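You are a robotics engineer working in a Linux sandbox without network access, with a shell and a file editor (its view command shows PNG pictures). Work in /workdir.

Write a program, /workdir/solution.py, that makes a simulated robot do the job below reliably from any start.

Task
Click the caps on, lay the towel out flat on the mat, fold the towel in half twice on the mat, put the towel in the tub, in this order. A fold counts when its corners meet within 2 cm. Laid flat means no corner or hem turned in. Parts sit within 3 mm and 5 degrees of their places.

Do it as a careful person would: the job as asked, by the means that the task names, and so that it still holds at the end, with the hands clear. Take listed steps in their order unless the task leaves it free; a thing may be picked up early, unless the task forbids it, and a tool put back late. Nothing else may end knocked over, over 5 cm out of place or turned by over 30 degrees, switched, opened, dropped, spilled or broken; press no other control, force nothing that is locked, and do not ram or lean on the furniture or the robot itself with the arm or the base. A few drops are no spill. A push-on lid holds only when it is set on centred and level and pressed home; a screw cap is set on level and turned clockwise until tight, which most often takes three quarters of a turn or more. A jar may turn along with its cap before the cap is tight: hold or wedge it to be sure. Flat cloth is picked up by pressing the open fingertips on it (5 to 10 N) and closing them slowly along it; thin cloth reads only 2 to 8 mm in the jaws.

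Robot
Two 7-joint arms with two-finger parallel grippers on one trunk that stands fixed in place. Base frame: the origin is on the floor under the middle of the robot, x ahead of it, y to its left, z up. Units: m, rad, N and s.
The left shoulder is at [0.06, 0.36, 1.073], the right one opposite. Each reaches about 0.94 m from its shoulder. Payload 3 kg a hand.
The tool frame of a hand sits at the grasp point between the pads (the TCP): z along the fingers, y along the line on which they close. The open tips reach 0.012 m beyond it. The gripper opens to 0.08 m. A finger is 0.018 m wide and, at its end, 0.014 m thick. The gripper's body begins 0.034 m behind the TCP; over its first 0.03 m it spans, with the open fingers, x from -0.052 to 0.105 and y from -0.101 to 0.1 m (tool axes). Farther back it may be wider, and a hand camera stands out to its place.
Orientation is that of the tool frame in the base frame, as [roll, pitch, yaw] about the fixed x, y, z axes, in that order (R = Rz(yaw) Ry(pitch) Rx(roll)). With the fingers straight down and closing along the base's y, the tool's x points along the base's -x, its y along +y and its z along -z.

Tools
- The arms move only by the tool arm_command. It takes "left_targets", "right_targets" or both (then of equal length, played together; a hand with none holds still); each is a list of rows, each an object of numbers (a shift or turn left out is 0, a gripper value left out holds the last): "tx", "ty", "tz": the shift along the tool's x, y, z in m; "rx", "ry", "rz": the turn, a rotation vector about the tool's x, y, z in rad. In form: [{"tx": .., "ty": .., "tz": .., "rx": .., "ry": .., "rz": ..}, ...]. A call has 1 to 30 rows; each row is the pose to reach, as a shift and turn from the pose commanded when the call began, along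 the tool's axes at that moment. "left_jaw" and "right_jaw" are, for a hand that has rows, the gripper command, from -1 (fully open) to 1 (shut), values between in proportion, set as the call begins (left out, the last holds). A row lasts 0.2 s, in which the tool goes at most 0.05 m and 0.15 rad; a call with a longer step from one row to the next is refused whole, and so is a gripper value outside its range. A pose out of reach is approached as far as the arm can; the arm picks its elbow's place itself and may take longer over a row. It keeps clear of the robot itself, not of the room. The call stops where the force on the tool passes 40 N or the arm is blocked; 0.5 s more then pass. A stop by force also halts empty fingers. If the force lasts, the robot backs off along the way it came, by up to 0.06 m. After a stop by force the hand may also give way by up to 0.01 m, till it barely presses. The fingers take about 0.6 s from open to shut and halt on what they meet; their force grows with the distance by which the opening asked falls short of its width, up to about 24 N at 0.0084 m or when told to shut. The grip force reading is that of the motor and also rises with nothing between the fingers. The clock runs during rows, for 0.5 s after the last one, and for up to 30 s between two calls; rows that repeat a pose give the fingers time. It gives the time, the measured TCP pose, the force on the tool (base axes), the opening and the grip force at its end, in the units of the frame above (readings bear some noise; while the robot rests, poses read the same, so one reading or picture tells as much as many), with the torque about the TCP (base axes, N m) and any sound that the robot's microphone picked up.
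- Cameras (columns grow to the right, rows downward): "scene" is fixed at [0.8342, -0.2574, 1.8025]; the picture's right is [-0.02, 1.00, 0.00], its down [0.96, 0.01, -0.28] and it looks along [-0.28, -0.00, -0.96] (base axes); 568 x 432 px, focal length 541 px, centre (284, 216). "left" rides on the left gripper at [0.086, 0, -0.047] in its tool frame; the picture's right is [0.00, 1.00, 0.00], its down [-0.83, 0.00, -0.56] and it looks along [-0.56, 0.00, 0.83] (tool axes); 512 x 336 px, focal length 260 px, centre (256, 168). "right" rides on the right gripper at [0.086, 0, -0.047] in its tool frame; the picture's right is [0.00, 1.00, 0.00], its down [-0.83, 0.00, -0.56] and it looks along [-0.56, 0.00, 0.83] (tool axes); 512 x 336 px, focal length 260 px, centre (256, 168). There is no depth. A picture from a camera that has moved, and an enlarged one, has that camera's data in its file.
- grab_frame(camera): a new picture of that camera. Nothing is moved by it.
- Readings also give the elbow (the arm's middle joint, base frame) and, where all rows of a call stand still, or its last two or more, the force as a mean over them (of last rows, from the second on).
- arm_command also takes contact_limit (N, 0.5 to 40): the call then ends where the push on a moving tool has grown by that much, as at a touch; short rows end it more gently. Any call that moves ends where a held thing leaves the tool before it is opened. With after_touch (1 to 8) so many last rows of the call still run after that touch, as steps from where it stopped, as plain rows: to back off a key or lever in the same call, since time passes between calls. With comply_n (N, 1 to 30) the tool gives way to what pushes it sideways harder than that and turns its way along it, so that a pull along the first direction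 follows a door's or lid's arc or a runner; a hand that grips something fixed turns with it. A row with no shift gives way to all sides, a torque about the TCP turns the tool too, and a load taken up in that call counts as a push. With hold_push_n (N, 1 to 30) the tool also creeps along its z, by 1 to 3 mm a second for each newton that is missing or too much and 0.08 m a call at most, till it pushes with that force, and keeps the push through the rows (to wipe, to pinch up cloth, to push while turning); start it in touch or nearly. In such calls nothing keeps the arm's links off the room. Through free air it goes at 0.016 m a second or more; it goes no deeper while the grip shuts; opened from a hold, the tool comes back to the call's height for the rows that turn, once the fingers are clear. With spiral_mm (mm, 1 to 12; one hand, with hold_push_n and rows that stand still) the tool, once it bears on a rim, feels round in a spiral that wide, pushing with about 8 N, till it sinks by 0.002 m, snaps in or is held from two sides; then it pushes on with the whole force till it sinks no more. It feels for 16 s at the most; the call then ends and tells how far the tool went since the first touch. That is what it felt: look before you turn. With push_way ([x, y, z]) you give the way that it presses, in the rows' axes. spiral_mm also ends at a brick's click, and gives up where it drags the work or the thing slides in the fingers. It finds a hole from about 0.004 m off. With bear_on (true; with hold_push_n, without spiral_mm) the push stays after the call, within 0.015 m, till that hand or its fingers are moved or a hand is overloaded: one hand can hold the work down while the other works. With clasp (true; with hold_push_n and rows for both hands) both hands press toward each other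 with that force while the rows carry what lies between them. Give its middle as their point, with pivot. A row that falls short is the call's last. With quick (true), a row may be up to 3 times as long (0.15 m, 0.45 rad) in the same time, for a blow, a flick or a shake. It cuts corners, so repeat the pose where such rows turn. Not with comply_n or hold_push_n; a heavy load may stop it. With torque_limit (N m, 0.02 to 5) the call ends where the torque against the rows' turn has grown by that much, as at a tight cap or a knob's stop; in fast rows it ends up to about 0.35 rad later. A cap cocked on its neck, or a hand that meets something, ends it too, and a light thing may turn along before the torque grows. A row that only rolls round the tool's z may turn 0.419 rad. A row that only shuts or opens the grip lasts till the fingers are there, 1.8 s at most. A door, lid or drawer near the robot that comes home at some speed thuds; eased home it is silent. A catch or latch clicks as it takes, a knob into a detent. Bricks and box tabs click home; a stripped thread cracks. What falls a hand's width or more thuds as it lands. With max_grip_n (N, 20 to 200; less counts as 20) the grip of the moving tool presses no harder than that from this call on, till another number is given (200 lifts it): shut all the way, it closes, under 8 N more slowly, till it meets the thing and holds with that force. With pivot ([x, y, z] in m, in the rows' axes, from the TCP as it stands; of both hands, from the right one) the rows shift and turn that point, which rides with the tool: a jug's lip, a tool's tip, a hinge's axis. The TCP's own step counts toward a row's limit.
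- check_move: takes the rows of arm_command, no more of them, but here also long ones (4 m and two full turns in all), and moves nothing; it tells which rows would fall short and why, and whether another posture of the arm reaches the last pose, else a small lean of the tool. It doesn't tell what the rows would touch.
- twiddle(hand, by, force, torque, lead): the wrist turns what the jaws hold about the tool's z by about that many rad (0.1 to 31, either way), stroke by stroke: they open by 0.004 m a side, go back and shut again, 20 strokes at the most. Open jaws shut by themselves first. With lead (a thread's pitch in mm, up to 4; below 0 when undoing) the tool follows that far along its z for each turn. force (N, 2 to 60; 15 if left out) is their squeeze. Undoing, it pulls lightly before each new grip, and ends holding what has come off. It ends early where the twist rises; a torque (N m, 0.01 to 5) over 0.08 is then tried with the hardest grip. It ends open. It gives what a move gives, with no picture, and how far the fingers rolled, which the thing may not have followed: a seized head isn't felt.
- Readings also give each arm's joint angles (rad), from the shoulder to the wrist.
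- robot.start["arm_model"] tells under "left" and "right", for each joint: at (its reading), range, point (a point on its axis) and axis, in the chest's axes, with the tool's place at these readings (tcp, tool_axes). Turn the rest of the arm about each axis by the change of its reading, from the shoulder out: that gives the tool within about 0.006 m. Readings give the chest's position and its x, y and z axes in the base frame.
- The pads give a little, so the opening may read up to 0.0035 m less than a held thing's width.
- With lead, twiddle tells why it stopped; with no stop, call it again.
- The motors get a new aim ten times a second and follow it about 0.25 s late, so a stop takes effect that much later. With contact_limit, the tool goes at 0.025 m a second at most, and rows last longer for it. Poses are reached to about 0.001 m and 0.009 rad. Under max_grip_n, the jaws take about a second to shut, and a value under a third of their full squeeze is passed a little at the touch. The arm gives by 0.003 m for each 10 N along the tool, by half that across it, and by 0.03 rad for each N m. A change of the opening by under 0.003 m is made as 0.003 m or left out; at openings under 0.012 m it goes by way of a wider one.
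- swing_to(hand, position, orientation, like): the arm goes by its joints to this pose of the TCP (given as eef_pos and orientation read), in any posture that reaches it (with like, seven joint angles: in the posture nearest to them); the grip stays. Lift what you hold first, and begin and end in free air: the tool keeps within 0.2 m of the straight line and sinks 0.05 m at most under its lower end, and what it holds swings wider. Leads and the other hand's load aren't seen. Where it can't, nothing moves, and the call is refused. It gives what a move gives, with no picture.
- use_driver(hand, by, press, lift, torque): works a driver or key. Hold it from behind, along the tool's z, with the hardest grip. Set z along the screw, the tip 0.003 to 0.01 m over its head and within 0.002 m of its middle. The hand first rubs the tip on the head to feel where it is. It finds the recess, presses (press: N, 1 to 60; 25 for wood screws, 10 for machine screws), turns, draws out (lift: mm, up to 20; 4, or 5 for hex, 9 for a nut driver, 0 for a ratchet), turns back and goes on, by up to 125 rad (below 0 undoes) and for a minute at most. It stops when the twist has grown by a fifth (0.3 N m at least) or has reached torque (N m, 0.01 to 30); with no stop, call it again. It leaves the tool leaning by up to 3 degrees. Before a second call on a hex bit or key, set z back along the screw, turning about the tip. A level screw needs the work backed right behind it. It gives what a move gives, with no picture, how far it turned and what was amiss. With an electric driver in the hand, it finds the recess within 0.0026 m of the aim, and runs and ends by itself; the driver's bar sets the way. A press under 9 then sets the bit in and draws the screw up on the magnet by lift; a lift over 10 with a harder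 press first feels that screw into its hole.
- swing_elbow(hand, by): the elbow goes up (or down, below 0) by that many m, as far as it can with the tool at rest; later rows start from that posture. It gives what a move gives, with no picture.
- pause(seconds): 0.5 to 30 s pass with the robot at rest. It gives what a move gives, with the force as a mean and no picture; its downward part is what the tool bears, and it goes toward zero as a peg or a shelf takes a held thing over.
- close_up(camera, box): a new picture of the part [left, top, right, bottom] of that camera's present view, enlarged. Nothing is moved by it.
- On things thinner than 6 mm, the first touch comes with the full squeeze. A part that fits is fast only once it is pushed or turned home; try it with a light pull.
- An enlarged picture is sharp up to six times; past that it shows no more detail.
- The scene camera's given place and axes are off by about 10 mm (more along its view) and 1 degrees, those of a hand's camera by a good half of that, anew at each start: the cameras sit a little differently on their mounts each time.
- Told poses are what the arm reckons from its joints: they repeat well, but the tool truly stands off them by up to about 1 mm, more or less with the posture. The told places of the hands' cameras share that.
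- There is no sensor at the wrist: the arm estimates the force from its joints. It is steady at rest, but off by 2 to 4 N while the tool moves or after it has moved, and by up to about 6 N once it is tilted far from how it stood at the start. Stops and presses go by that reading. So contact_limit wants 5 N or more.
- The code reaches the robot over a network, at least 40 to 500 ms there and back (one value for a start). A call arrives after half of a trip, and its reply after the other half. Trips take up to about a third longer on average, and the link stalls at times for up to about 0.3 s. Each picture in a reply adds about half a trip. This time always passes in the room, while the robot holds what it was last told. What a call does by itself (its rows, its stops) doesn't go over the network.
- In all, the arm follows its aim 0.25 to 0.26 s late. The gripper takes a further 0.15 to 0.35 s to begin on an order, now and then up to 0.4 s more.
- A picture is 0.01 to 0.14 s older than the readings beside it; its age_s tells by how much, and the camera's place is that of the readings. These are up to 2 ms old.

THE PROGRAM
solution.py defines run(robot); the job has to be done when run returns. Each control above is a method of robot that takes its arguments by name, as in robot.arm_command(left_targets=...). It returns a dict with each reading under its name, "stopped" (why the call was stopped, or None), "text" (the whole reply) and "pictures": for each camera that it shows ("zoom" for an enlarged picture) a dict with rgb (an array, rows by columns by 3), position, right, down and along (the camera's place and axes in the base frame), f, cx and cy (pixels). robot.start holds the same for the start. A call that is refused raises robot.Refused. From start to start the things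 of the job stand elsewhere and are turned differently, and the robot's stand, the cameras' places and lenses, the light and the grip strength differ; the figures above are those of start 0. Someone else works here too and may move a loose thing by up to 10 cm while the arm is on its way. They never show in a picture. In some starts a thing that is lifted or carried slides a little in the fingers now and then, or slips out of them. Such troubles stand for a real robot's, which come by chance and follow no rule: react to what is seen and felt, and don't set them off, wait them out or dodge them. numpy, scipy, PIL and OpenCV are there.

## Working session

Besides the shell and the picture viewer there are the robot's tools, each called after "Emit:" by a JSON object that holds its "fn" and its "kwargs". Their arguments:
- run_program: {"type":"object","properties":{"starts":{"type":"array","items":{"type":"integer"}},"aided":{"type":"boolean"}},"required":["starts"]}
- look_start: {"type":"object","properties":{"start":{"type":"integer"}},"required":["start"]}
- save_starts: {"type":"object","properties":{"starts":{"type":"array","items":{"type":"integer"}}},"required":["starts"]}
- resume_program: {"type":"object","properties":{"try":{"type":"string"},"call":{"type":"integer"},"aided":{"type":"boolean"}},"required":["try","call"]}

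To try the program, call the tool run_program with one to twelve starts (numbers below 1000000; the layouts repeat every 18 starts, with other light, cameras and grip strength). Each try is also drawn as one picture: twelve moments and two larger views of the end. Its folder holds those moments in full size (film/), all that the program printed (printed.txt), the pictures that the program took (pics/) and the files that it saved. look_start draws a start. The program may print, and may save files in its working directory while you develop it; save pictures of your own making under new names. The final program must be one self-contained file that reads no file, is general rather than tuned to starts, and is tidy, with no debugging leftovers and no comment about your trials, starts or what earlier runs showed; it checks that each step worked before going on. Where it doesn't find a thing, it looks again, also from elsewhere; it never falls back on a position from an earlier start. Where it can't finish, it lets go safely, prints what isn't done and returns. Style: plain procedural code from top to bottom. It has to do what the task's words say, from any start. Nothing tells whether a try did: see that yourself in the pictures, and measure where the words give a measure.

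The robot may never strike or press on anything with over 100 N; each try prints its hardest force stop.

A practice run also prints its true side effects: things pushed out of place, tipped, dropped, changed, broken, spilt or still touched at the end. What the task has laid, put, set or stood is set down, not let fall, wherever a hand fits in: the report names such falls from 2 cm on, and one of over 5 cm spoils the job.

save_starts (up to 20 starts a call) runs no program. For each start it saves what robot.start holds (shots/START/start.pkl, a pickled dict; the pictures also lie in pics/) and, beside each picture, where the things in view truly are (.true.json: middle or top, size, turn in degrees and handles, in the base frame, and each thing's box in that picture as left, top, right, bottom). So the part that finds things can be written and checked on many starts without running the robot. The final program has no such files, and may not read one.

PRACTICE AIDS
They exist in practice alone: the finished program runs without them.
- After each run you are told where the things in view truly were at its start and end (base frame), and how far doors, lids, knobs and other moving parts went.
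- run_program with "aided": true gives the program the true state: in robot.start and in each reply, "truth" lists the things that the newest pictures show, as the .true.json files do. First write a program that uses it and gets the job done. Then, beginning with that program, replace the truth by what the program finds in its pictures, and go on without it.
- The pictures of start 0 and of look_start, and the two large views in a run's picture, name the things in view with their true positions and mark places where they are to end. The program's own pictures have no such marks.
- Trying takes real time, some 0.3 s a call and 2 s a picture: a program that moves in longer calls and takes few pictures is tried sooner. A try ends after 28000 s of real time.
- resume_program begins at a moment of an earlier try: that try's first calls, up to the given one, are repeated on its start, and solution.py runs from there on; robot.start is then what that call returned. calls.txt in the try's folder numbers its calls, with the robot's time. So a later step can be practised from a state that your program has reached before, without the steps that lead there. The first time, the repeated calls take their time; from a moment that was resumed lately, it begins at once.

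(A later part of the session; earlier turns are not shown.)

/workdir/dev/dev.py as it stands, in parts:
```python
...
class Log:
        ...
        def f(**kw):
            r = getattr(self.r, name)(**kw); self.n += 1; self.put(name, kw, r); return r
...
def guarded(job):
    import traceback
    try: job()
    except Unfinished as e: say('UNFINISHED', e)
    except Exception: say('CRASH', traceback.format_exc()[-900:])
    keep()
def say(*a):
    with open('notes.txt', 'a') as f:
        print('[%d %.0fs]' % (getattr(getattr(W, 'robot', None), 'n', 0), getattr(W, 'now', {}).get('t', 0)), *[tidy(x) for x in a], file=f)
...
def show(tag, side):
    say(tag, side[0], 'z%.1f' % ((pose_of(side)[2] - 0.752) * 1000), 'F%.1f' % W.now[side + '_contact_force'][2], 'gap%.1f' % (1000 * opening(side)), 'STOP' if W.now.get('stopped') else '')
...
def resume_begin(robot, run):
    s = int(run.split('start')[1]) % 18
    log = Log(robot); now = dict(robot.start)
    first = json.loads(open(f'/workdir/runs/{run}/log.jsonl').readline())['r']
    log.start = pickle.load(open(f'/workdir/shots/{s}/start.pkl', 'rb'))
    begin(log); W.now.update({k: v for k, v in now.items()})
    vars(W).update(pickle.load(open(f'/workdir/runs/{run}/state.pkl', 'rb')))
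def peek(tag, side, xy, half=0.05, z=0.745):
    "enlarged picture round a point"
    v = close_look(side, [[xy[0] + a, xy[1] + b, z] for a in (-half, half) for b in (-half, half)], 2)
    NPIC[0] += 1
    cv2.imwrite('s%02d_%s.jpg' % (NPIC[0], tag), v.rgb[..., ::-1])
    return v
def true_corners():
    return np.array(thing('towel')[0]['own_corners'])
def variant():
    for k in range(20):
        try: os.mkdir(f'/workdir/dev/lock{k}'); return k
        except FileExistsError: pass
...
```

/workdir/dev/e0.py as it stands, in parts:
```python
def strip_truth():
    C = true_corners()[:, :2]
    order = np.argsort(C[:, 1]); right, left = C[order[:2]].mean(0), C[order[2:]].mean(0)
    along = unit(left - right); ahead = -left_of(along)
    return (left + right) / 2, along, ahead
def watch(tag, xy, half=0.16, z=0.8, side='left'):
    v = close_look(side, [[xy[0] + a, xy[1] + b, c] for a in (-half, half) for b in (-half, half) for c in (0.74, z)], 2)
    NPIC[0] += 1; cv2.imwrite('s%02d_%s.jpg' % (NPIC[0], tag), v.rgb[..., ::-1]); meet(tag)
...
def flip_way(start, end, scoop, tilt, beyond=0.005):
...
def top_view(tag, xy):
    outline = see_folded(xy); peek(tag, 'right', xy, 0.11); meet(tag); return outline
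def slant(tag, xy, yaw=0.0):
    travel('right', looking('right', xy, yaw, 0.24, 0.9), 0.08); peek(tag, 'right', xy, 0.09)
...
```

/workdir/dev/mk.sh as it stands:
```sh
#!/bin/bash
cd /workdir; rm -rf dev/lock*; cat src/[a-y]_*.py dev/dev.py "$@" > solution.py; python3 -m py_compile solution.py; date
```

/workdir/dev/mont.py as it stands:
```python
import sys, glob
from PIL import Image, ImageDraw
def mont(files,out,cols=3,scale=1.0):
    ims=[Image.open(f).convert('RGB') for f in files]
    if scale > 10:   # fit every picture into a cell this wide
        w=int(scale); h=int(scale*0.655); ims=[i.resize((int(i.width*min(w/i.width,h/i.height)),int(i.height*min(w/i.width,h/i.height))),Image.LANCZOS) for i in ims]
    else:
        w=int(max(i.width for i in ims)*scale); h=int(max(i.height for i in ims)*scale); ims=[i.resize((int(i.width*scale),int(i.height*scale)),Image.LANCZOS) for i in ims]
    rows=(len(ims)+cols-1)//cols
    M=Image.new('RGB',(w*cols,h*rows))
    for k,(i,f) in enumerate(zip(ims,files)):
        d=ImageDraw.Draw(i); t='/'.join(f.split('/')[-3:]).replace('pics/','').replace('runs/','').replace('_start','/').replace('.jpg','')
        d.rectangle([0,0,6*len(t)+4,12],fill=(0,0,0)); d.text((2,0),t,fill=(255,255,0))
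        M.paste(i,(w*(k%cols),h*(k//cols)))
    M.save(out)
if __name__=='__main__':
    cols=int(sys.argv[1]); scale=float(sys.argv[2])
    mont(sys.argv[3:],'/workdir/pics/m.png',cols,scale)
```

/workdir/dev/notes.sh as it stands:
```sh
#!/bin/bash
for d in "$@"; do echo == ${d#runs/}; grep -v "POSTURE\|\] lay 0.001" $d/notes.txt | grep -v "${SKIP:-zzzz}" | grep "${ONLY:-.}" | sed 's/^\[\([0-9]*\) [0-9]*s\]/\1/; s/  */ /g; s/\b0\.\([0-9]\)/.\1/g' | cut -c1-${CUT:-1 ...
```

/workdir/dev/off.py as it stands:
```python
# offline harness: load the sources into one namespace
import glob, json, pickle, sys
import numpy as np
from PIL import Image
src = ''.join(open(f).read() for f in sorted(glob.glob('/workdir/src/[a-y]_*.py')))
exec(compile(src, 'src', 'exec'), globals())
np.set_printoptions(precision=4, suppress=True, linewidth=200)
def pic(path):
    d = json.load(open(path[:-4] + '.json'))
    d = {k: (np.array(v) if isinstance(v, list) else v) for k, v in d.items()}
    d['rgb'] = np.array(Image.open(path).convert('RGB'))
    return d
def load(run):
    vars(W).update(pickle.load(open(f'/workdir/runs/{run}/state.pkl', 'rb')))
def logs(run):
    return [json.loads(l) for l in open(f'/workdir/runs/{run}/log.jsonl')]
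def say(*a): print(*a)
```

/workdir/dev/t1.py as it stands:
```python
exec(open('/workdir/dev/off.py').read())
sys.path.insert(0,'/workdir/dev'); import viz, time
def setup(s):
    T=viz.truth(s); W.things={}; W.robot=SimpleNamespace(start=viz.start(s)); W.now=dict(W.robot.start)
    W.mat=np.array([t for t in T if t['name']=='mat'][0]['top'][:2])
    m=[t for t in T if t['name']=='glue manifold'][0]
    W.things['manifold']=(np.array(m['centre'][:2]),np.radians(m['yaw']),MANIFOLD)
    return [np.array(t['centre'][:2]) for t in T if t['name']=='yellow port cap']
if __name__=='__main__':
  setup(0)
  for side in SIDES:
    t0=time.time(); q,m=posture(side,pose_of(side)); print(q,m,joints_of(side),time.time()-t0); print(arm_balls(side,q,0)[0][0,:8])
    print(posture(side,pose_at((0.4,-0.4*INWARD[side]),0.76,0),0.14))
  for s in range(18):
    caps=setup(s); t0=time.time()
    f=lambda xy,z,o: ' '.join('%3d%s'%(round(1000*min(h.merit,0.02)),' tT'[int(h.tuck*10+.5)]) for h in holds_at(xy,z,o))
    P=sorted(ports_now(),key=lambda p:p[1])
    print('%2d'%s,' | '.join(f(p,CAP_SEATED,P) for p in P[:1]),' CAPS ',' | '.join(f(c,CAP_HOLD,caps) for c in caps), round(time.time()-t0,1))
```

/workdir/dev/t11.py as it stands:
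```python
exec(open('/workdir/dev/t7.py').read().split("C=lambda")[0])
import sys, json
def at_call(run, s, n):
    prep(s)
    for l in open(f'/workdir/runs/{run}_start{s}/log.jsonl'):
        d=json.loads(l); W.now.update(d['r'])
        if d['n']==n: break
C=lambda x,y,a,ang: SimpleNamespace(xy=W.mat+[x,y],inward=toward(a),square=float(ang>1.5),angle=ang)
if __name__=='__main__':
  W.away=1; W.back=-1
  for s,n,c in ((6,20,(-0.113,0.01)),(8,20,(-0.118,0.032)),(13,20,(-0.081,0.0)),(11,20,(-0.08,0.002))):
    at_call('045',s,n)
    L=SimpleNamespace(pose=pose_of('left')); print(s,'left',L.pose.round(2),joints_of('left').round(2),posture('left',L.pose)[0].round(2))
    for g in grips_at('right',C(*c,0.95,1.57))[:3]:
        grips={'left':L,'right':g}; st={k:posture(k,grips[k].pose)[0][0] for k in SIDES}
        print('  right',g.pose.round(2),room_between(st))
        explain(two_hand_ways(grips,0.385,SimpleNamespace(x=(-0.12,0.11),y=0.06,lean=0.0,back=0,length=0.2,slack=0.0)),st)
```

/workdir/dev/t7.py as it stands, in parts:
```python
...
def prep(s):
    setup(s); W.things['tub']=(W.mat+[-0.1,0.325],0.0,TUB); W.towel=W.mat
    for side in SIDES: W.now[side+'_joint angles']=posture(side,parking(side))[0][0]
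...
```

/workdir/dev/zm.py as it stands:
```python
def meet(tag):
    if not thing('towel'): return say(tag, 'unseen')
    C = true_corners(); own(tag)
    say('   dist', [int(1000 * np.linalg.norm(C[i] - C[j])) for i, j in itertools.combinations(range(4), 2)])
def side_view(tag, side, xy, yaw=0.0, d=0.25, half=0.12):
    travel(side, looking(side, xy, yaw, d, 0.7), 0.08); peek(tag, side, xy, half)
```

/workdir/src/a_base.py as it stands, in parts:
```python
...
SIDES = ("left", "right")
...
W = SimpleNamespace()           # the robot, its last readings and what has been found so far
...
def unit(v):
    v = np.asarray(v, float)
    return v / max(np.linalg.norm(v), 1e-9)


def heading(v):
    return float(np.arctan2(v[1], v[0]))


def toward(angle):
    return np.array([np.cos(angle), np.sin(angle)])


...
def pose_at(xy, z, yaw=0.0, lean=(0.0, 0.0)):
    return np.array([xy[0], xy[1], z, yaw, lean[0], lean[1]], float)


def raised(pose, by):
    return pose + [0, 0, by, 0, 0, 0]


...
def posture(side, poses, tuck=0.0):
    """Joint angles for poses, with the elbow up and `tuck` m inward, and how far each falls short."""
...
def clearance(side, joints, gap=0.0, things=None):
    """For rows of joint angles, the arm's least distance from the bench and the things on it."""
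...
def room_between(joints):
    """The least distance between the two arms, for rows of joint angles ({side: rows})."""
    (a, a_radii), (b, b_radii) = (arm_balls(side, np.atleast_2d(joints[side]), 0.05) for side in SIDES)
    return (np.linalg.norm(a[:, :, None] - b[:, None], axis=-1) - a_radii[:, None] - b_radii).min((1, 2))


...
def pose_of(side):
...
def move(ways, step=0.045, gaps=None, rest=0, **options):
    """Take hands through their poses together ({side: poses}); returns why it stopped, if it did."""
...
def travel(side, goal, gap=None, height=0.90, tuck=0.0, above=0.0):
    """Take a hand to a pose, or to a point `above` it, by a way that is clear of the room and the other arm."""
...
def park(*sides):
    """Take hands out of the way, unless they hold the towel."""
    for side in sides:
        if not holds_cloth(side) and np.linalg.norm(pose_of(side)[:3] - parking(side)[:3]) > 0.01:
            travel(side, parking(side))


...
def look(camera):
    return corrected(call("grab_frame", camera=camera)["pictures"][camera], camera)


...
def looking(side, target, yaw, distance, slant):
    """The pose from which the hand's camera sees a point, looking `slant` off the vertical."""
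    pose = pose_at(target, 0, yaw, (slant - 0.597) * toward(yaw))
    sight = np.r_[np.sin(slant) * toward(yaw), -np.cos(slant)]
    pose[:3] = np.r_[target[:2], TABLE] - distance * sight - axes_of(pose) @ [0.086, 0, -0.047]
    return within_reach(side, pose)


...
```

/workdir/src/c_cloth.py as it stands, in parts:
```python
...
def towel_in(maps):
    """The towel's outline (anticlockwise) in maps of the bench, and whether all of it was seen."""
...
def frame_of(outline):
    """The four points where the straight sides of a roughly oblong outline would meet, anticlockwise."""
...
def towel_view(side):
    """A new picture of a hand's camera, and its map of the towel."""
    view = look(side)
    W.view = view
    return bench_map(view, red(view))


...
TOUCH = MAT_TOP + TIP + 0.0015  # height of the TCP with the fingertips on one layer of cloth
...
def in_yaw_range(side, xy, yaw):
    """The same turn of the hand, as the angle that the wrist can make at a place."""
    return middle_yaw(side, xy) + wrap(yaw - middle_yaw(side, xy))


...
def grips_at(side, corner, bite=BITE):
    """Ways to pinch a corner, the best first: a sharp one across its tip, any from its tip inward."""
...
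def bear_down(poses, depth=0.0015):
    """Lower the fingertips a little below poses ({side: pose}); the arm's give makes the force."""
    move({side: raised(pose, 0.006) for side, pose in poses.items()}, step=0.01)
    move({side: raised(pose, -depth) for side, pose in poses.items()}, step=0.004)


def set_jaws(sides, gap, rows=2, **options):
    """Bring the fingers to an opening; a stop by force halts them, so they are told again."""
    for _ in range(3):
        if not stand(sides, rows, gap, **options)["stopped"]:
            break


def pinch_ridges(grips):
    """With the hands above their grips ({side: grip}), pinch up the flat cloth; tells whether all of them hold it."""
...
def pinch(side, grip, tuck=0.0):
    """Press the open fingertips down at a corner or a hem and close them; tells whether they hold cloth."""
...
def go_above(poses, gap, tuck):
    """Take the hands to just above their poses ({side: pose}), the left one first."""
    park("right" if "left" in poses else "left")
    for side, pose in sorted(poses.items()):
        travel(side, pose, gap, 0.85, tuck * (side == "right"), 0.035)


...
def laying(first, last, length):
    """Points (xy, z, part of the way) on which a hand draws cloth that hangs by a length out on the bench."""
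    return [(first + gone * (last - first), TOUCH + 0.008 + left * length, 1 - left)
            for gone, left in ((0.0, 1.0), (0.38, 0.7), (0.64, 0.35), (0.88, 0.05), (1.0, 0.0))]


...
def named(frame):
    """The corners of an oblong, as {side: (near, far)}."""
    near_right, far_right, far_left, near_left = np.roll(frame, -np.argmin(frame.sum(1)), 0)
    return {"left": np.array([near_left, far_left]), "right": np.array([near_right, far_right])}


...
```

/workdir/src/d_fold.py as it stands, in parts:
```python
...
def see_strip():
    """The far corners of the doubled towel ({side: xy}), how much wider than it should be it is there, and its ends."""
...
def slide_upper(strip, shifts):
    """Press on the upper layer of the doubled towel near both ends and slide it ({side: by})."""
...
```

View /workdir/pics/m.png

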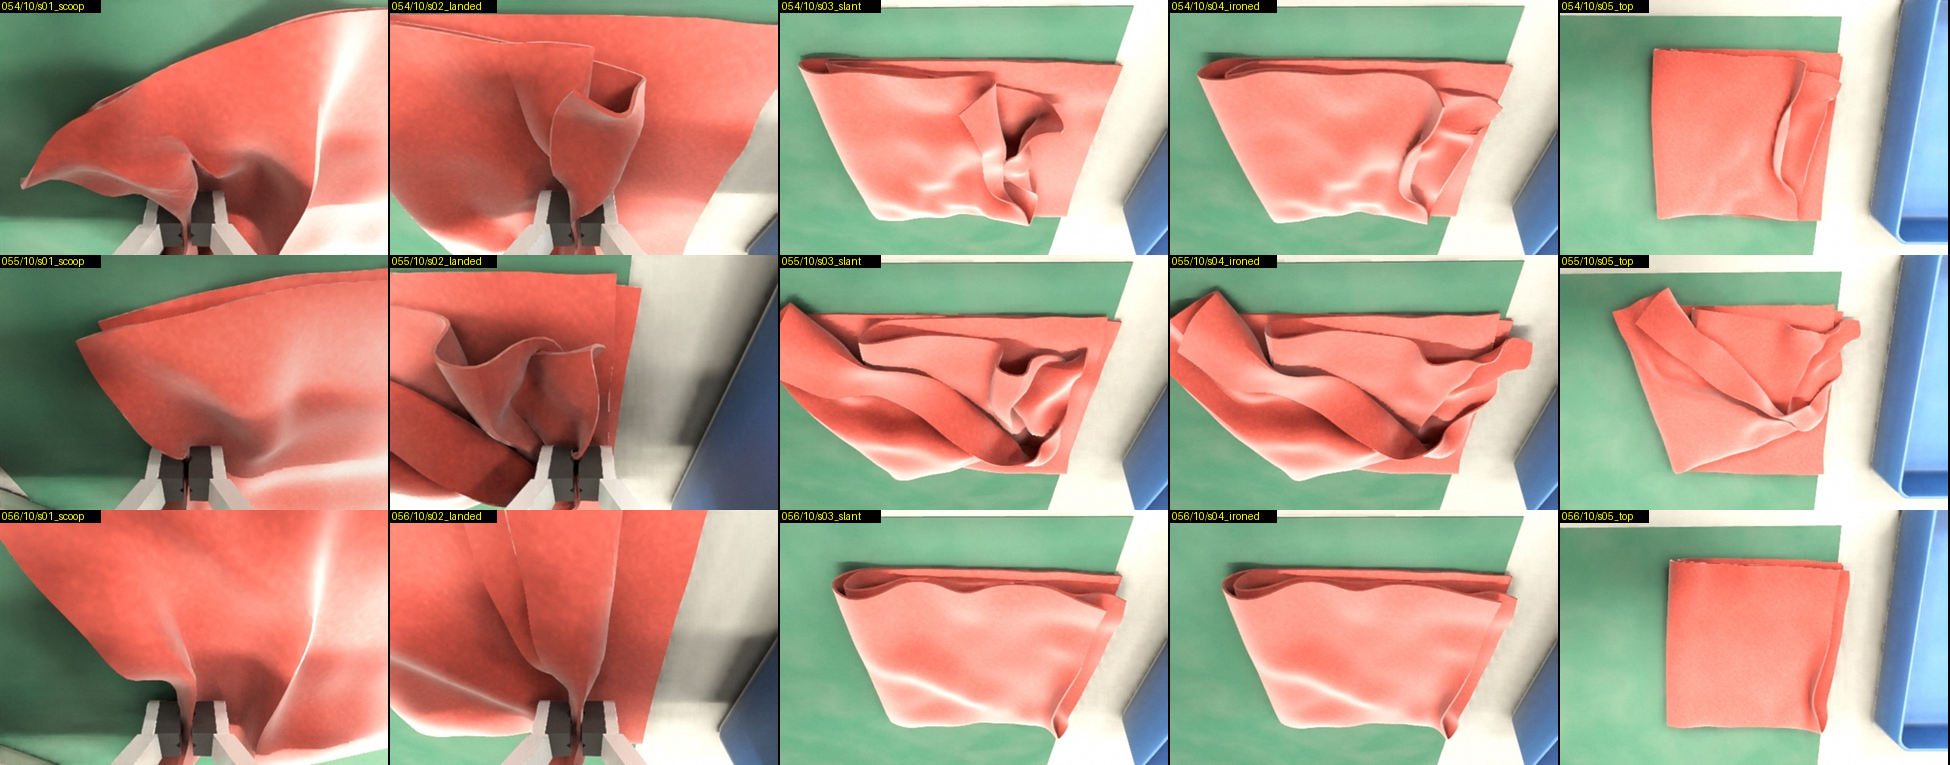

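```bash
cd /workdir && cat >> dev/e0.py <<'EOF'
def corner_carry(xy, inward, to, way_out, bite=0.028, flip=False):
    corner = SimpleNamespace(xy=xy, inward=inward, angle=np.pi / 2, square=1.0)
    grip = [g for g in grips_at('right', corner, bite) if g.across][0]
    say('grip', grip.pose, pinch('right', grip)); peek('stack', 'right', xy + 0.1 * inward, 0.12); meet('stack')
    p = grip.pose
    move({'right': [pose_at(p[:2] + a * inward, z, p[3]) for a, z in ((0.01, 0.8), (0.05, 0.88), (0.07, 0.97))]}, step=0.02, rest=2)
    return p
EOF
cat > dev/e3.py <<'EOF'
def job():
    v = variant()
    scoop, across = ((0.05, 0.072), (0.05, 0.095))[v]; say(scoop, across)
    look('right'); hem, along, ahead = strip_truth()
    travel('left', looking('left', hem + [0.05, 0.0], -0.3, 0.42, 1.0), 0.08)
    mid = hem + across * ahead
    plan = flip_way(mid - 0.146 * along, mid + 0.146 * along, scoop, 0.05); yaw = plan.way[0][3]
    travel('right', plan.way[0], scoop, 0.85, plan.tuck, 0.035)
    bear_down({"right": plan.way[0]}, 0.003)
    for left in (2 / 3, 1 / 3, 0.0):
        move({"right": pose_of("right") + [*(scoop / 6 * along), 0, 0, 0, 0]}, step=0.002, gaps={"right": left * scoop}, max_grip_n=200)
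    set_jaws(["right"], 0.0, max_grip_n=20); show('scooped', 'right')
    at = lambda y, z: pose_at(mid + y * along, TOUCH + z, yaw)
    move({'right': [at(-0.09, 0.06), at(-0.06, 0.16), at(-0.04, 0.27), at(-0.09, 0.27)]}, step=0.025, rest=3); watch('hung', mid, z=1.0)
    move({'right': [at(-0.09, 0.255), at(-0.02, 0.21), at(0.04, 0.16), at(0.1, 0.105)]}, step=0.02, rest=1); watch('lower', mid, z=0.9); peek('own', 'right', mid, 0.3)
    C = true_corners()[:, :2]; B = C[2:].mean(0); y = (B - mid) @ along + 0.04; mid = mid + ((B - hem) @ ahead) * ahead; say('y', y, mid - W.mat)
    move({'right': [at(y + 0.1, 0.1), at(y + 0.045, 0.075), at(y + 0.01, 0.04), at(y, 0.01)]}, step=0.015); watch('landed', mid)
    set_jaws(["right"], 0.04, max_grip_n=200)
    move({"right": pose_of("right") + [*(-0.01 * along), 0.05, 0, 0, 0]})
    W.towel = mid + (y + 0.03) * along; park('left')
    slant('slant', W.towel); meet('FOLD2')
    outline = top_view('top', W.towel); f = named(frame_of(outline))
    xy = f['left'][1]; inward = unit(unit(f['left'][0] - xy) + unit(f['right'][1] - xy))
    travel('left', looking('left', hem + [0.05, 0.0], -0.3, 0.42, 1.0), 0.08)
    p = corner_carry(xy, inward, None, None); watch('hung2', W.towel, z=0.95)
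    c = W.mat + [-0.03, 0.02]
    move({'right': [pose_at(c + a * inward, z, p[3]) for a, z in ((0.08, 0.97), (0.08, 0.945), (0.03, 0.9), (-0.02, 0.84), (-0.06, 0.78), (-0.075, 0.762))]}, step=0.015); watch('laid2', c)
    set_jaws(["right"], 0.04, max_grip_n=200); move({"right": raised(pose_of("right"), 0.06)}); top_view('moved', c)
def run(robot):
    resume_begin(robot, '049_start10'); guarded(job)
EOF
dev/mk.sh dev/zm.py dev/e0.py dev/e3.py
```

```text
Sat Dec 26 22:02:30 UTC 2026
```

Emit:
{"fn": "resume_program", "kwargs": {"try": "049_start10", "call": 136, "aided": true}}

```text
start 10: the program ran to its end; ended at 386 s after 65 calls; force stops 0; side effects: none; picture: runs/057_start10/film.png
truly, at the start (base frame, m): glue manifold middle [0.615, -0.501, 0.764], turned -143.0 degrees; yellow port cap middle [0.693, -0.644, 0.749], turned -116.0 degrees; yellow port cap middle [0.513, -0.521, 0.749], turned -1.0 degrees; yellow port cap middle [0.472, -0.533, 0.749], turned -5.0 degrees; yellow port cap middle [0.595, -0.611, 0.749], turned 43.0 degrees; towel middle [0.743, -0.022, 0.755], its own corners [[0.722, -0.019, 0.741], [0.71, -0.094, 0.744], [0.711, -0.079, 0.749], [0.802, 0.087, 0.741]], 29% lying open; mat top [0.64, -0.305, 0.741], turned -90.0 degrees; tub top [0.54, 0.02, 0.744], turned -90.0 degrees; tub middle [0.54, 0.02, 0.765], turned -90.0 degrees; test record slip middle [0.475, 0.29, 0.881], its own corners [[0.425, 0.324, 0.88], [0.425, 0.256, 0.881], [0.525, 0.256, 0.88], [0.525, 0.324, 0.88]], 100% lying open
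truly, at the end (base frame, m): glue manifold middle [0.615, -0.501, 0.764], turned -143.0 degrees; yellow port cap middle [0.693, -0.644, 0.749], turned -116.0 degrees; yellow port cap middle [0.513, -0.521, 0.749], turned -1.0 degrees; yellow port cap middle [0.472, -0.533, 0.749], turned -5.0 degrees; yellow port cap middle [0.595, -0.611, 0.749], turned 43.0 degrees; towel middle [0.594, -0.302, 0.759], its own corners [[0.549, -0.336, 0.781], [0.558, -0.342, 0.776], [0.53, -0.367, 0.742], [0.55, -0.319, 0.742]], 22% lying open; mat top [0.64, -0.305, 0.741], turned -90.0 degrees; tub top [0.54, 0.02, 0.744], turned -90.0 degrees; test record slip middle [0.475, 0.29, 0.881], its own corners [[0.425, 0.324, 0.88], [0.425, 0.256, 0.881], [0.525, 0.256, 0.88], [0.525, 0.324, 0.88]], 100% lying open; test record slip middle [0.479, 0.362, 0.881], its own corners [[0.429, 0.396, 0.88], [0.429, 0.328, 0.88], [0.529, 0.328, 0.88], [0.529, 0.396, 0.88]], 100% lying open; rubber stamp middle [0.59, 0.305, 0.918], turned -90.0 degrees; filter bell middle [0.885, -0.445, 0.777], turned -90.0 degrees; scrap tray middle [0.82, -0.575, 0.755], turned -90.0 degrees; tub middle [0.54, 0.02, 0.765], turned -90.0 degrees; glue filter base middle [0.895, -0.32, 0.803], turned -90.0 degrees
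```

```bash
cd /workdir; dev/notes.sh runs/057_start10; python3 dev/mont.py 5 390 runs/057_start10/s[0-9]*.jpg
```

```text
== 057_start10
0 .05 .072
3 space -.008046
11 scooped r z2.9 F7.3 gap6.1 
13 true hung (-79,0,266) (-111,-89,248) (-119,-34,2) (-121,-33,4) open .09
13 dist (96,269,267,252,250,3)
15 true lower (-70,167,85) (-114,96,87) (-120,-37,2) (-125,-31,4) open .29
15 dist (83,225,220,157,152,8)
16 y -.02916 [-.05 .035]
18 true landed (-114,19,49) (-86,-5,6) (-120,-37,2) (-125,-30,4) open .23
18 dist (56,73,67,46,46,8)
25 true FOLD2 (-123,-14,38) (-89,-16,8) (-120,-37,2) (-124,-30,3) open .23
25 dist (45,42,38,37,38,8)
36 true top (-123,-14,38) (-89,-16,8) (-120,-37,2) (-124,-30,3) open .23
36 dist (45,42,38,37,38,8)
45 pinch X [19. 2.] 0 lean0.0 r z7.0 F8.7 gap2.2 
46 grip [ .641 -.261 .754 .782 0. 0. ] T
47 true stack (-121,-6,25) (-92,-12,8) (-120,-37,2) (-124,-29,4) open .22
47 dist (34,38,31,38,36,9)
49 true hung2 (-69,-64,95) (-59,-36,95) (-74,-47,2) (-76,-8,2) open .12
49 dist (29,94,108,94,98,39)
51 true laid2 (-89,-30,43) (-79,-36,35) (-110,-62,2) (-90,-14,2) open .22
51 dist (14,56,44,52,41,51)
65 true moved (-91,-31,41) (-82,-37,36) (-110,-62,2) (-90,-14,2) open .22
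65 dist (11,53,42,50,41,51)
```

View /workdir/pics/m.png

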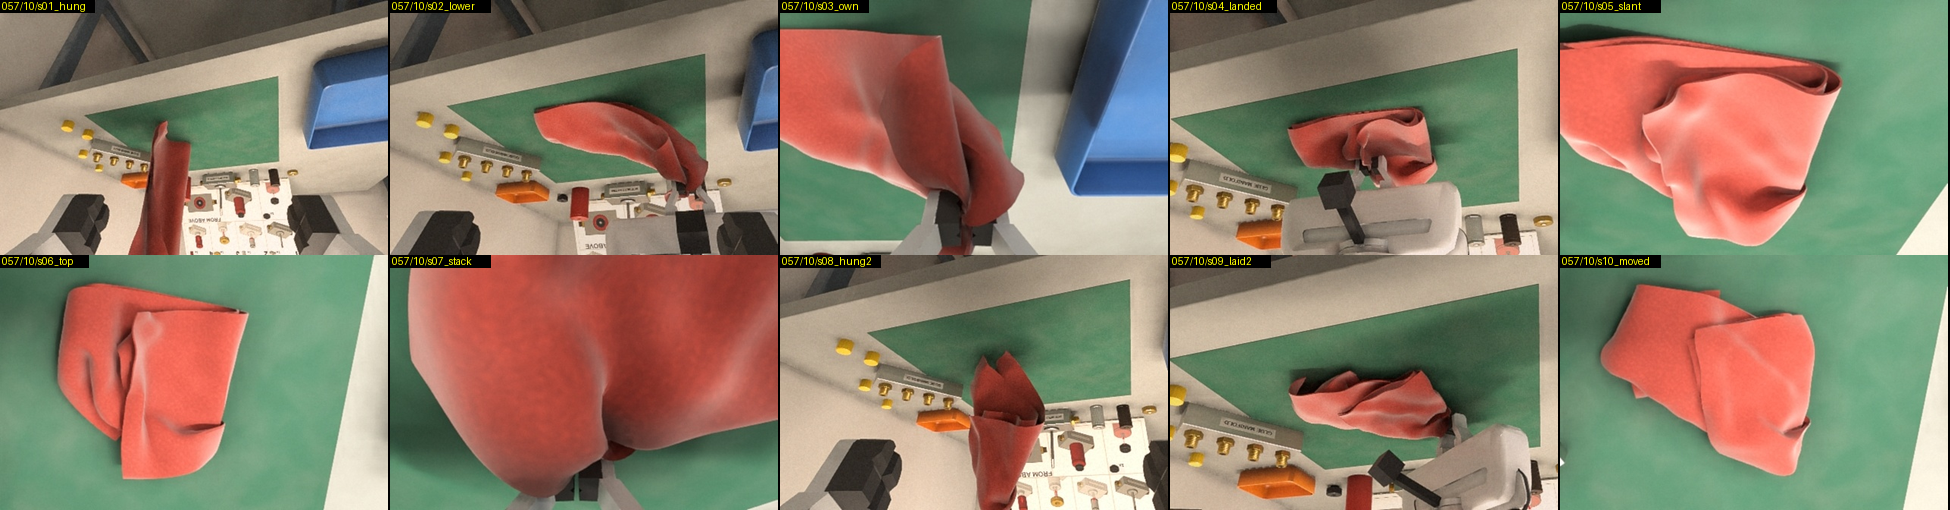

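```bash
cd /workdir; cat dev/t7.py | head -50; cat dev/t14.py | head -60
```

```text
exec(open('/workdir/dev/t1.py').read().split("if __name__")[0])
NAMES=['wall','counter','cthings','press','leaflet','bell','fbase','stem','news','burnt','ret','tray']
def worst(side, joints, gap):
    centres, radii = arm_balls(side, joints, gap)
    out=[]
    for b,n in zip(BENCH,NAMES):
        g=np.array([box_gap(centres[:,k:k+1]-[*W.mat,0], radii[k:k+1], b[None]) for k in range(len(radii))])
        k,r=np.unravel_index(g.argmin(),g.shape); out.append((round(g.min(),3),n,int(k),int(r)))
    g=((centres[...,2]-radii)[:,:-6]-TABLE+0.004).T; k,r=np.unravel_index(g.argmin(),g.shape); out.append((round(g.min(),3),'table',int(k),int(r)))
    for n,(middle,yaw,boxes) in W.things.items():
        turn = Rotation.from_rotvec([0, 0, yaw]).as_matrix()
        c=(centres - [*middle, 0]) @ turn
        g=np.array([box_gap(c[:,k:k+1], radii[k:k+1], boxes) for k in range(len(radii))])
        k,r=np.unravel_index(g.argmin(),g.shape); out.append((round(g.min(),3),n,int(k),int(r)))
    return [(float(a),b,c,d) for a,b,c,d in sorted(out)[:3] if a<0.01]
def explain(ways, starts):
    paths={}
    for side, way in ways.items():
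        path = [starts[side][None]]; misses=[]
        for start, end in zip(way, way[1:]):
            leg, miss = followed(side, path[-1][-1], start, end); misses.append(round(miss,3))
            path.append(leg[np.linspace(0, len(leg) - 1, 7, dtype=int)[1:]])
        paths[side] = np.vstack(path)
        print('   ',side, misses if max(misses)>0.002 else '', worst(side, paths[side], 0.03))
    if len(paths)==2:
        r=room_between(paths); print('    between',r.min().round(3),r.argmin())
def prep(s):
    setup(s); W.things['tub']=(W.mat+[-0.1,0.325],0.0,TUB); W.towel=W.mat
    for side in SIDES: W.now[side+'_joint angles']=posture(side,parking(side))[0][0]
C=lambda x,y,a: SimpleNamespace(xy=W.mat+[x,y],inward=toward(a),square=1)
if __name__=='__main__':
  for s in (1,4,0):
    prep(s)
    for name,a,b,hem in (('kite',C(0.12,0.39,-1.8),C(0.15,0.09,2.3),False),('near',C(-0.14,0.15,-0.78),C(-0.14,-0.135,0.78),True),('far',C(0.14,0.15,-2.36),C(0.14,-0.135,2.36),True)):
        print(s,name)
        for side,c in zip(SIDES,(a,b)):
            for half in (0.5,-0.5):
                xy=c.xy+0.016*c.inward
                yaw=in_yaw_range(side,xy,heading(c.inward)+half*np.pi)
                p=pose_at(xy,TOUCH,yaw); q,m=posture(side,p)
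                print('  ',side,round(yaw,2),m.round(3),q[0].round(2),worst(side,q,0.045))
exec(open('/workdir/dev/t11.py').read().split("if __name__")[0])
import time
W.beyond=0.005; W.tilt=0.3; W.bias=0.006; W.inside=0.014; W.extra=0.004; W.drag=0.18
rng=np.random.default_rng(0)
got=[]
def go_above(poses,gap,tuck): got.append('/'.join('%d'%(10*np.linalg.norm(p[4:])+.5) for p in poses.values()))
bear_down=move=lambda *a,**k:None
def say(*a):
    if a[0]=='NO STROKE': got.append('NONE%s'%a[1])
def square(c,a,h=(0.145,0.145)): return c+np.array([(-1,-1),(1,-1),(1,1),(-1,1)])*h@np.array([toward(a),left_of(toward(a))])
for s in map(int,sys.argv[1:]):
  for k in range(6):
    prep(s); got.clear(); off=rng.uniform(-1,1,3)*[.02,.02,.08]*(k>0)
    sq=square(W.mat+[-.012,lane()]+off[:2],off[2]); ends=named(sq); fr=np.stack([ends[k] for k in SIDES])
    for d in (0,1): draw_apart(sq,fr[0,d],fr[1,1-d])
    options = {side: hem_grips(side, (near + far) / 2 - W.bias * along + 0.02 * INWARD[side] * left_of(along), along) for side, (near, far) in ends.items() for along in [unit(far - near)]}
    plan=plan_hands(options,strip_places(),first_fold_ways)
    if not plan: print(s,off.round(2),*got,'NO FOLD1',[len(o) for o in options.values()]); continue
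    x,y=plan[2]; got.append('f1 %.2f %.3f'%(x,y))
    off2=rng.uniform(-1,1,3)*[.01,.006,.04]*(k>0)
    sq=square(W.mat+[x-.065,y]+off2[:2],off2[2],(0.0725,0.145)); e={k:v[::-1] for k,v in named(sq).items()}
    sideways=unit(e['left'][0]-e['right'][0]); st=SimpleNamespace(ends=e,ahead=left_of(sideways),sideways=sideways)
    slide_upper(st,{k:0.03*st.ahead for k in SIDES})
    m={k:v.mean(0) for k,v in e.items()}
    for side in SIDES:
        p=second_fold_plan(m[OTHER[side]],m[side])
        if p: break
    if not p: print(s,off.round(2),*got,'NO FOLD2'); continue
    got.append('f2 %s %.2f'%(side,np.linalg.norm(p.way[-1][4:])))
    corner=SimpleNamespace(xy=e[side][1],inward=unit(-st.ahead+INWARD[side]*sideways),angle=1.57,square=1)
    options = {"right": [grip for grip in grips_at("right", corner, 0.028) if grip.across]}
    plan = plan_hands(options, (0, 1, -1), lambda grips, turns: {"right": tub_way(grips["right"].pose, corner.inward, turns)})
    got+=['tub',plan and (plan[0]['right'].pose[3:].round(1).tolist(),plan[1:])]
    if k==0 or 'NONE' in str(got) or not plan: print(s,off.round(2),*got)
```

```bash
cd /workdir && head -20 dev/t1.py; cat > dev/t18.py <<'EOF'
exec(open('/workdir/dev/t7.py').read().split("if __name__")[0])
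def pair_room(c, theta, sep, leansets, gap=0.056):
    "best room for two hands on a line (right -> left at heading theta), closing across it"
    u=toward(theta); best=(-1,None); opt={}
    for side,sg in (('left',1),('right',-1)):
        xy=c+sg*sep/2*u; P=[]
        for half,lean in itertools.product((0,np.pi),leansets[side]):
            yaw=in_yaw_range(side,xy,theta+half)
            P.append(pose_at(xy,TOUCH+0.005*abs(lean),yaw,-sg*lean*u))
        P=np.array(P); o=[]
        for tuck in (0.0,0.12,-0.12):
            j,m=posture(side,P,tuck); sp=np.where(m<0.001,clearance(side,j,gap),-1)
            o+=[(sp[i],j[i],P[i],tuck) for i in range(len(P)) if sp[i]>0.001]
        opt[side]=o
    if not all(opt.values()): return -99
    A,B=zip(*itertools.product(opt['left'],opt['right']))
    r=room_between({'left':np.array([a[1] for a in A]),'right':np.array([b[1] for b in B])})
    return int(1000*r.max())
if __name__=='__main__':
  for s in (0,1,4,5,7,8,9,10,15,17):
    prep(s); L=(0.0,0.15,0.3,0.45)
    print(s,W.mat.round(2),'sep120', {d:[pair_room(W.mat+c,np.radians(d),0.125,{'left':L,'right':L}) for c in ([-0.05,0.03],[-0.05,0.1])] for d in (0,25,45,70,90,135,180)})
    L=(0.0,0.2,-0.2,0.45)
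    print('      sep250', {d:pair_room(W.mat+[-0.02,0.06],np.radians(d),0.25,{'left':L,'right':L}) for d in (0,25,45,115,135,160,180)})
EOF
python3 dev/t18.py
```

```text
exec(open('/workdir/dev/off.py').read())
sys.path.insert(0,'/workdir/dev'); import viz, time
def setup(s):
    T=viz.truth(s); W.things={}; W.robot=SimpleNamespace(start=viz.start(s)); W.now=dict(W.robot.start)
    W.mat=np.array([t for t in T if t['name']=='mat'][0]['top'][:2])
    m=[t for t in T if t['name']=='glue manifold'][0]
    W.things['manifold']=(np.array(m['centre'][:2]),np.radians(m['yaw']),MANIFOLD)
    return [np.array(t['centre'][:2]) for t in T if t['name']=='yellow port cap']
if __name__=='__main__':
  setup(0)
  for side in SIDES:
    t0=time.time(); q,m=posture(side,pose_of(side)); print(q,m,joints_of(side),time.time()-t0); print(arm_balls(side,q,0)[0][0,:8])
    print(posture(side,pose_at((0.4,-0.4*INWARD[side]),0.76,0),0.14))
  for s in range(18):
    caps=setup(s); t0=time.time()
    f=lambda xy,z,o: ' '.join('%3d%s'%(round(1000*min(h.merit,0.02)),' tT'[int(h.tuck*10+.5)]) for h in holds_at(xy,z,o))
    P=sorted(ports_now(),key=lambda p:p[1])
    print('%2d'%s,' | '.join(f(p,CAP_SEATED,P) for p in P[:1]),' CAPS ',' | '.join(f(c,CAP_HOLD,caps) for c in caps), round(time.time()-t0,1))Traceback (most recent call last):
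  File "/workdir/dev/t18.py", line 1, in <module>
    exec(open('/workdir/dev/t7.py').read().split("if __name__")[0])
    ~~~~^^^^^^^^^^^^^^^^^^^^^^^^^^^^^^^^^^^^^^^^^^^^^^^^^^^^^^^^^^^
  File "<string>", line 1
    exec(open('/workdir/dev/t1.py').read().split("
                                                 ^
SyntaxError: unterminated string literal (detected at line 1)
```

```bash
cd /workdir && head -3 dev/t11.py | cut -c1-200; sed -i '1s/.*/exec(open("\/workdir\/dev\/t7.py").read().rsplit("if __"+"name__",1)[0])/' dev/t18.py; python3 dev/t18.py
```

```text
exec(open('/workdir/dev/t7.py').read().split("C=lambda")[0])
import sys, json
def at_call(run, s, n):
0 [ 0.64 -0.26] sep120 {0: [-99, -17], 25: [-99, 24], 45: [61, -99], 70: [69, -1], 90: [69, 61], 135: [69, -99], 180: [66, 68]}
      sep250 {0: -99, 25: -99, 45: 118, 115: 80, 135: 68, 160: 145, 180: 91}
1 [ 0.54 -0.16] sep120 {0: [69, 69], 25: [61, 11], 45: [61, -99], 70: [61, -1], 90: [69, 61], 135: [69, -99], 180: [69, 69]}
      sep250 {0: 125, 25: 166, 45: 180, 115: 73, 135: 62, 160: 194, 180: 147}
4 [ 0.49 -0.4 ] sep120 {0: [-99, -99], 25: [-99, 5], 45: [-99, -99], 70: [69, -2], 90: [69, 61], 135: [69, -99], 180: [69, 69]}
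      sep250 {0: -99, 25: -99, 45: 181, 115: 66, 135: 65, 160: 194, 180: 147}
5 [ 0.54 -0.26] sep120 {0: [-7, 69], 25: [61, 18], 45: [61, -99], 70: [69, -1], 90: [69, 61], 135: [69, -99], 180: [69, 69]}
      sep250 {0: 28, 25: 122, 45: 180, 115: 75, 135: 66, 160: 194, 180: 143}
7 [ 0.64 -0.2 ] sep120 {0: [-99, 13], 25: [40, 22], 45: [69, -99], 70: [69, -1], 90: [69, 61], 135: [69, -99], 180: [67, 69]}
      sep250 {0: -99, 25: 44, 45: 180, 115: 84, 135: 71, 160: 158, 180: 95}
8 [ 0.49 -0.3 ] sep120 {0: [-32, 58], 25: [53, 7], 45: [61, -99], 70: [69, -1], 90: [69, 61], 135: [69, -99], 180: [69, 69]}
      sep250 {0: -3, 25: 92, 45: 180, 115: 69, 135: 67, 160: 194, 180: 147}
9 [ 0.59 -0.2 ] sep120 {0: [16, 69], 25: [61, 7], 45: [69, -99], 70: [69, -1], 90: [69, 61], 135: [69, -99], 180: [69, 69]}
      sep250 {0: 58, 25: 112, 45: 194, 115: 82, 135: 70, 160: 194, 180: 125}
10 [ 0.64 -0.3 ] sep120 {0: [-99, -99], 25: [-99, -99], 45: [-99, -99], 70: [69, -1], 90: [69, 61], 135: [69, -99], 180: [65, 66]}
      sep250 {0: -99, 25: -99, 45: -99, 115: 76, 135: 66, 160: 134, 180: 86}
15 [ 0.54 -0.36] sep120 {0: [-99, -33], 25: [-99, 20], 45: [69, -99], 70: [69, -1], 90: [69, 61], 135: [69, -99], 180: [69, 69]}
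      sep250 {0: -99, 25: -99, 45: 194, 115: 68, 135: 63, 160: 189, 180: 130}
17 [ 0.64 -0.16] sep120 {0: [12, 47], 25: [69, 19], 45: [69, -99], 70: [61, -1], 90: [69, 61], 135: [69, -99], 180: [69, 69]}
      sep250 {0: 40, 25: 115, 45: 194, 115: 66, 135: 75, 160: 159, 180: 93}
```

```bash
cd /workdir && cat > dev/t19.py <<'EOF'
exec(open("/workdir/dev/t7.py").read().rsplit("if __"+"name__",1)[0])
def cfg(c, sep, ll, lr, tuck, z=0.0):
    P={'left':pose_at(c-[sep/2,0],TOUCH+z+0.007*ll,0.0,(ll,0)),'right':pose_at(c+[sep/2,0],TOUCH+z+0.007*lr,np.pi,(-lr,0))}
    J={};sp=[]
    for side in SIDES:
        j,m=posture(side,P[side],tuck*(side=='right')); J[side]=j; sp.append(int(1000*np.where(m<0.001,clearance(side,j,0.056),-0.099)[0]))
    return (*sp,int(1000*room_between(J)[0]))
for s in (0,1,4,7,8,10,15,17):
    prep(s)
    for c,z in (([-0.08,0.02],0),([0.03,0.02],0),([-0.08,-0.08],0.16),([-0.1,0.39],0.02)):
        print(s,c,[cfg(W.mat+c,0.13,0.25,lr,t,z) for lr in (0.0,0.2) for t in (0,-0.12)])
EOF
python3 dev/t19.py
```

```text
0 [-0.08, 0.02] [(30, 52, -32), (30, 52, -58), (30, 34, 8), (30, 34, -9)]
0 [0.03, 0.02] [(30, 25, -40), (30, 25, -56), (30, 8, -20), (30, 8, -38)]
0 [-0.08, -0.08] [(180, 157, -36), (180, 57, -67), (180, 157, -5), (180, 57, -41)]
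0 [-0.1, 0.39] [(-9, -10, -59), (-9, -10, -41), (-9, -9, -14), (-9, -10, -7)]
1 [-0.08, 0.02] [(30, 52, -49), (30, 52, -49), (30, 34, 1), (30, 34, -13)]
1 [0.03, 0.02] [(30, 25, -43), (30, 25, -58), (30, 8, -8), (30, 8, -12)]
1 [-0.08, -0.08] [(190, 78, -44), (190, -21, -58), (190, 81, -13), (190, -19, -18)]
1 [-0.1, 0.39] [(-9, -10, -51), (-9, -10, -23), (-9, -9, -11), (-9, -10, 4)]
4 [-0.08, 0.02] [(30, 52, -36), (30, 52, -57), (30, 34, 7), (30, 34, -3)]
4 [0.03, 0.02] [(-99, 25, 17), (-99, 25, 1), (-99, 8, 57), (-99, 8, 44)]
4 [-0.08, -0.08] [(-99, 149, 189), (-99, 149, 189), (-99, 150, 193), (-99, 150, 193)]
4 [-0.1, 0.39] [(-10, -10, -59), (-10, -10, -29), (-10, -9, -10), (-10, -10, -6)]
7 [-0.08, 0.02] [(30, 52, -37), (30, 52, -59), (30, 34, 1), (30, 34, -11)]
7 [0.03, 0.02] [(30, 25, -50), (30, 25, -57), (30, 8, -29), (30, 8, -35)]
7 [-0.08, -0.08] [(190, 122, -39), (190, 23, -64), (190, 123, -16), (190, 23, -39)]
7 [-0.1, 0.39] [(-9, -9, -58), (-9, -10, -42), (-9, -99, -19), (-9, -99, -17)]
8 [-0.08, 0.02] [(30, 52, -36), (30, 52, -56), (30, 34, 8), (30, 34, -11)]
8 [0.03, 0.02] [(30, 25, -34), (30, 25, -58), (30, 8, 8), (30, 8, -7)]
8 [-0.08, -0.08] [(153, 155, -36), (153, 87, -55), (153, 156, 7), (153, 86, -23)]
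8 [-0.1, 0.39] [(-9, -9, -56), (-9, -10, -21), (-9, -9, -13), (-9, -10, 0)]
10 [-0.08, 0.02] [(30, 52, -35), (30, 52, -56), (30, 34, 8), (30, 34, -8)]
10 [0.03, 0.02] [(-99, 25, 0), (-99, 25, -17), (-99, 8, 44), (-99, 8, 30)]
10 [-0.08, -0.08] [(-99, 120, 64), (-99, 93, 64), (-99, 121, 76), (-99, 92, 76)]
10 [-0.1, 0.39] [(-9, -10, -59), (-9, -10, -44), (-9, -9, -16), (-9, -10, -8)]
15 [-0.08, 0.02] [(30, 52, -36), (30, 52, -58), (30, 34, 7), (30, 34, -5)]
15 [0.03, 0.02] [(-99, 25, -33), (-99, 25, -51), (-99, 8, 11), (-99, 8, -5)]
15 [-0.08, -0.08] [(-99, 162, 61), (-99, 133, 61), (-99, 163, 73), (-99, 130, 73)]
15 [-0.1, 0.39] [(-9, -9, -59), (-9, -10, -34), (-9, -9, -11), (-9, -10, -6)]
17 [-0.08, 0.02] [(30, 52, -44), (30, 52, -57), (30, 34, -5), (30, 34, -12)]
17 [0.03, 0.02] [(30, 25, -59), (30, 25, -58), (30, 8, -38), (30, 8, -31)]
17 [-0.08, -0.08] [(190, 88, -51), (190, -8, -56), (190, 90, -25), (190, -7, -34)]
17 [-0.1, 0.39] [(-9, -99, -60), (-9, -99, -58), (-9, -99, -40), (-9, -99, -50)]
```

```bash
cd /workdir && cat > dev/t19.py <<'EOF'
exec(open("/workdir/dev/t7.py").read().rsplit("if __"+"name__",1)[0])
def cfg(c, sep, yl, ll, yr, lr, tuck, tl, z=0.0):
    P={'left':pose_at(c-[sep/2,0],TOUCH+z+0.007*ll,yl,(ll,0)),'right':pose_at(c+[sep/2,0],TOUCH+z+0.007*lr,yr,(-lr,0))}
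    J={};sp=[]
    for side in SIDES:
        j,m=posture(side,P[side],tuck if side=='right' else tl); J[side]=j; sp.append(int(1000*np.where(m<0.001,clearance(side,j,0.056),-0.099)[0]))
    return (*sp,int(1000*room_between(J)[0]))
for s in (0,4,17):
    prep(s); c=W.mat+[-0.08,0.02]
    for yl,yr in ((0,np.pi),(-np.pi,np.pi),(0,0)):
      for ll in (0.3,0.45):
        print(s,'%.1f %.1f'%(yl,yr),ll,[min(cfg(c,0.13,yl,ll,yr,lr,t,tl)) for lr in (0.0,0.15,0.3) for t,tl in ((0,0),(0.12,0),(0,-0.12),(0,0.12))])
EOF
python3 dev/t19.py
```

```text
0 0.0 3.1 0.3 [-22, -22, -38, -22, 8, 6, -5, 8, 25, -7, 25, 25]
0 0.0 3.1 0.45 [0, 6, -25, 6, 11, 0, 8, 11, 11, -12, 11, 11]
0 -3.1 3.1 0.3 [-22, -22, -38, -22, 0, 0, -5, 0, 11, -7, 11, 11]
0 -3.1 3.1 0.45 [0, 6, -25, 6, 14, 0, 8, 15, 24, -12, 24, 24]
0 0.0 0.0 0.3 [-22, -22, -38, -22, -3, -3, -5, -3, 11, -7, 11, 11]
0 0.0 0.0 0.45 [-3, -3, -25, -3, 3, 0, 3, 3, 11, -12, 11, 11]
4 0.0 3.1 0.3 [-26, -99, -30, -25, 6, -99, 0, 6, 25, -99, 25, 25]
4 0.0 3.1 0.45 [3, -99, -11, 3, 11, -99, 11, 11, 11, -99, 11, 11]
4 -3.1 3.1 0.3 [-26, -99, -30, -25, 0, -99, 0, 1, 11, -99, 11, 11]
4 -3.1 3.1 0.45 [3, -99, -11, 3, 14, -99, 14, 15, 24, -99, 24, 24]
4 0.0 0.0 0.3 [-26, -11, -30, -26, -3, -3, -3, -3, 11, 11, 11, 11]
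4 0.0 0.0 0.45 [-3, -3, -11, -3, 3, 3, 3, 3, 11, 11, 11, 11]
17 0.0 3.1 0.3 [-35, -26, -43, -34, -2, 6, -14, -2, 20, 5, 19, 20]
17 0.0 3.1 0.45 [-10, 2, -36, -7, 11, 5, -6, 11, 11, -5, 11, 11]
17 -3.1 3.1 0.3 [-35, -26, -43, -34, -2, 0, -14, -2, 11, 5, 11, 11]
17 -3.1 3.1 0.45 [-10, 2, -36, -7, 14, 5, -6, 15, 24, -5, 24, 24]
17 0.0 0.0 0.3 [-35, -26, -43, -34, -3, -3, -14, -3, 11, 5, 11, 11]
17 0.0 0.0 0.45 [-10, -3, -36, -7, 3, 3, -6, 3, 11, -5, 11, 11]
```

```bash
cd /workdir && cat > dev/e4.py <<'EOF'
def pair_at(c, ahead, sep, z, lean=0.3):
    yaw = heading(ahead)
    return {'left': pose_at(c - sep / 2 * ahead, TOUCH + z + 0.007 * lean, yaw, lean * ahead), 'right': pose_at(c + sep / 2 * ahead, TOUCH + z + 0.007 * lean, yaw + np.pi, -lean * ahead)}
def pair_way(steps):
    P = [pair_at(*s) for s in steps]
    return {side: [p[side] for p in P] for side in SIDES}
def both(tag, xy):
    peek(tag, 'left', xy, 0.2); meet(tag)
def job():
    v = variant(); slide, inset = ((0.011, 0.0076), (0.0, 0.0056))[v]
    W.towel = W.mat + [-0.08, 0.035]
    strip = see_strip()
    if slide: slide_upper(strip, {side: -slide * strip.ahead for side in SIDES}); strip = see_strip()
    along, ahead = strip.sideways, -strip.ahead
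    outline, _ = towel_in([towel_view('right')])
    mid = np.mean([strip.ends[s] for s in SIDES], (0, 1))
    near = outline[abs((outline - mid) @ along) < 0.04]; d = (near - mid) @ ahead
    hem, crease = np.median(d[d < 0]), np.median(d[d > 0]); say('hem', mid + hem * ahead - W.mat, 'width', crease - hem)
    a, b = hem + inset, crease - 0.009
    c, sep = mid + (a + b) / 2 * ahead, b - a
    P = pair_at(c, ahead, sep, 0)
    grips = {side: SimpleNamespace(pose=P[side], gap=0.056, corner=None) for side in SIDES}
    go_above(P, 0.056, 0.0); both('above', c)
    pinch_ridges(grips); both('pinched', c)
    move(pair_way([(c, ahead, sep, 0.06)]), step=0.02); both('up60', c)
    first, last = c - 0.09 * along, c + 0.09 * along
    move(pair_way([(c, ahead, sep, 0.13), (first, ahead, sep, 0.165)]), step=0.025, rest=2); both('hung', c)
    move(pair_way([(xy, ahead, sep, z - TOUCH) for xy, z, _ in laying(first, last, 0.145)]), step=0.02); both('laid', c)
    set_jaws(SIDES, 0.03, max_grip_n=200)
    move({side: pose_of(side) + [[0, 0, 0.001, 0, 0, 0], [0, 0.035, 0.001, 0, 0, 0], [0, 0.035, 0.06, 0, 0, 0]] for side in SIDES}, step=0.015)
    move({'right': pose_of('right') + [0.03, -0.05, 0.1, 0, 0, 0]})
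    W.towel = last - 0.05 * along; park('left')
    slant('slant', W.towel); meet('FOLD2'); top_view('top', W.towel)
def run(robot):
    resume_begin(robot, '049_start10'); guarded(job)
EOF
dev/mk.sh dev/zm.py dev/e0.py dev/e4.py
```

```text
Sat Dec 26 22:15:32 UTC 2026
```

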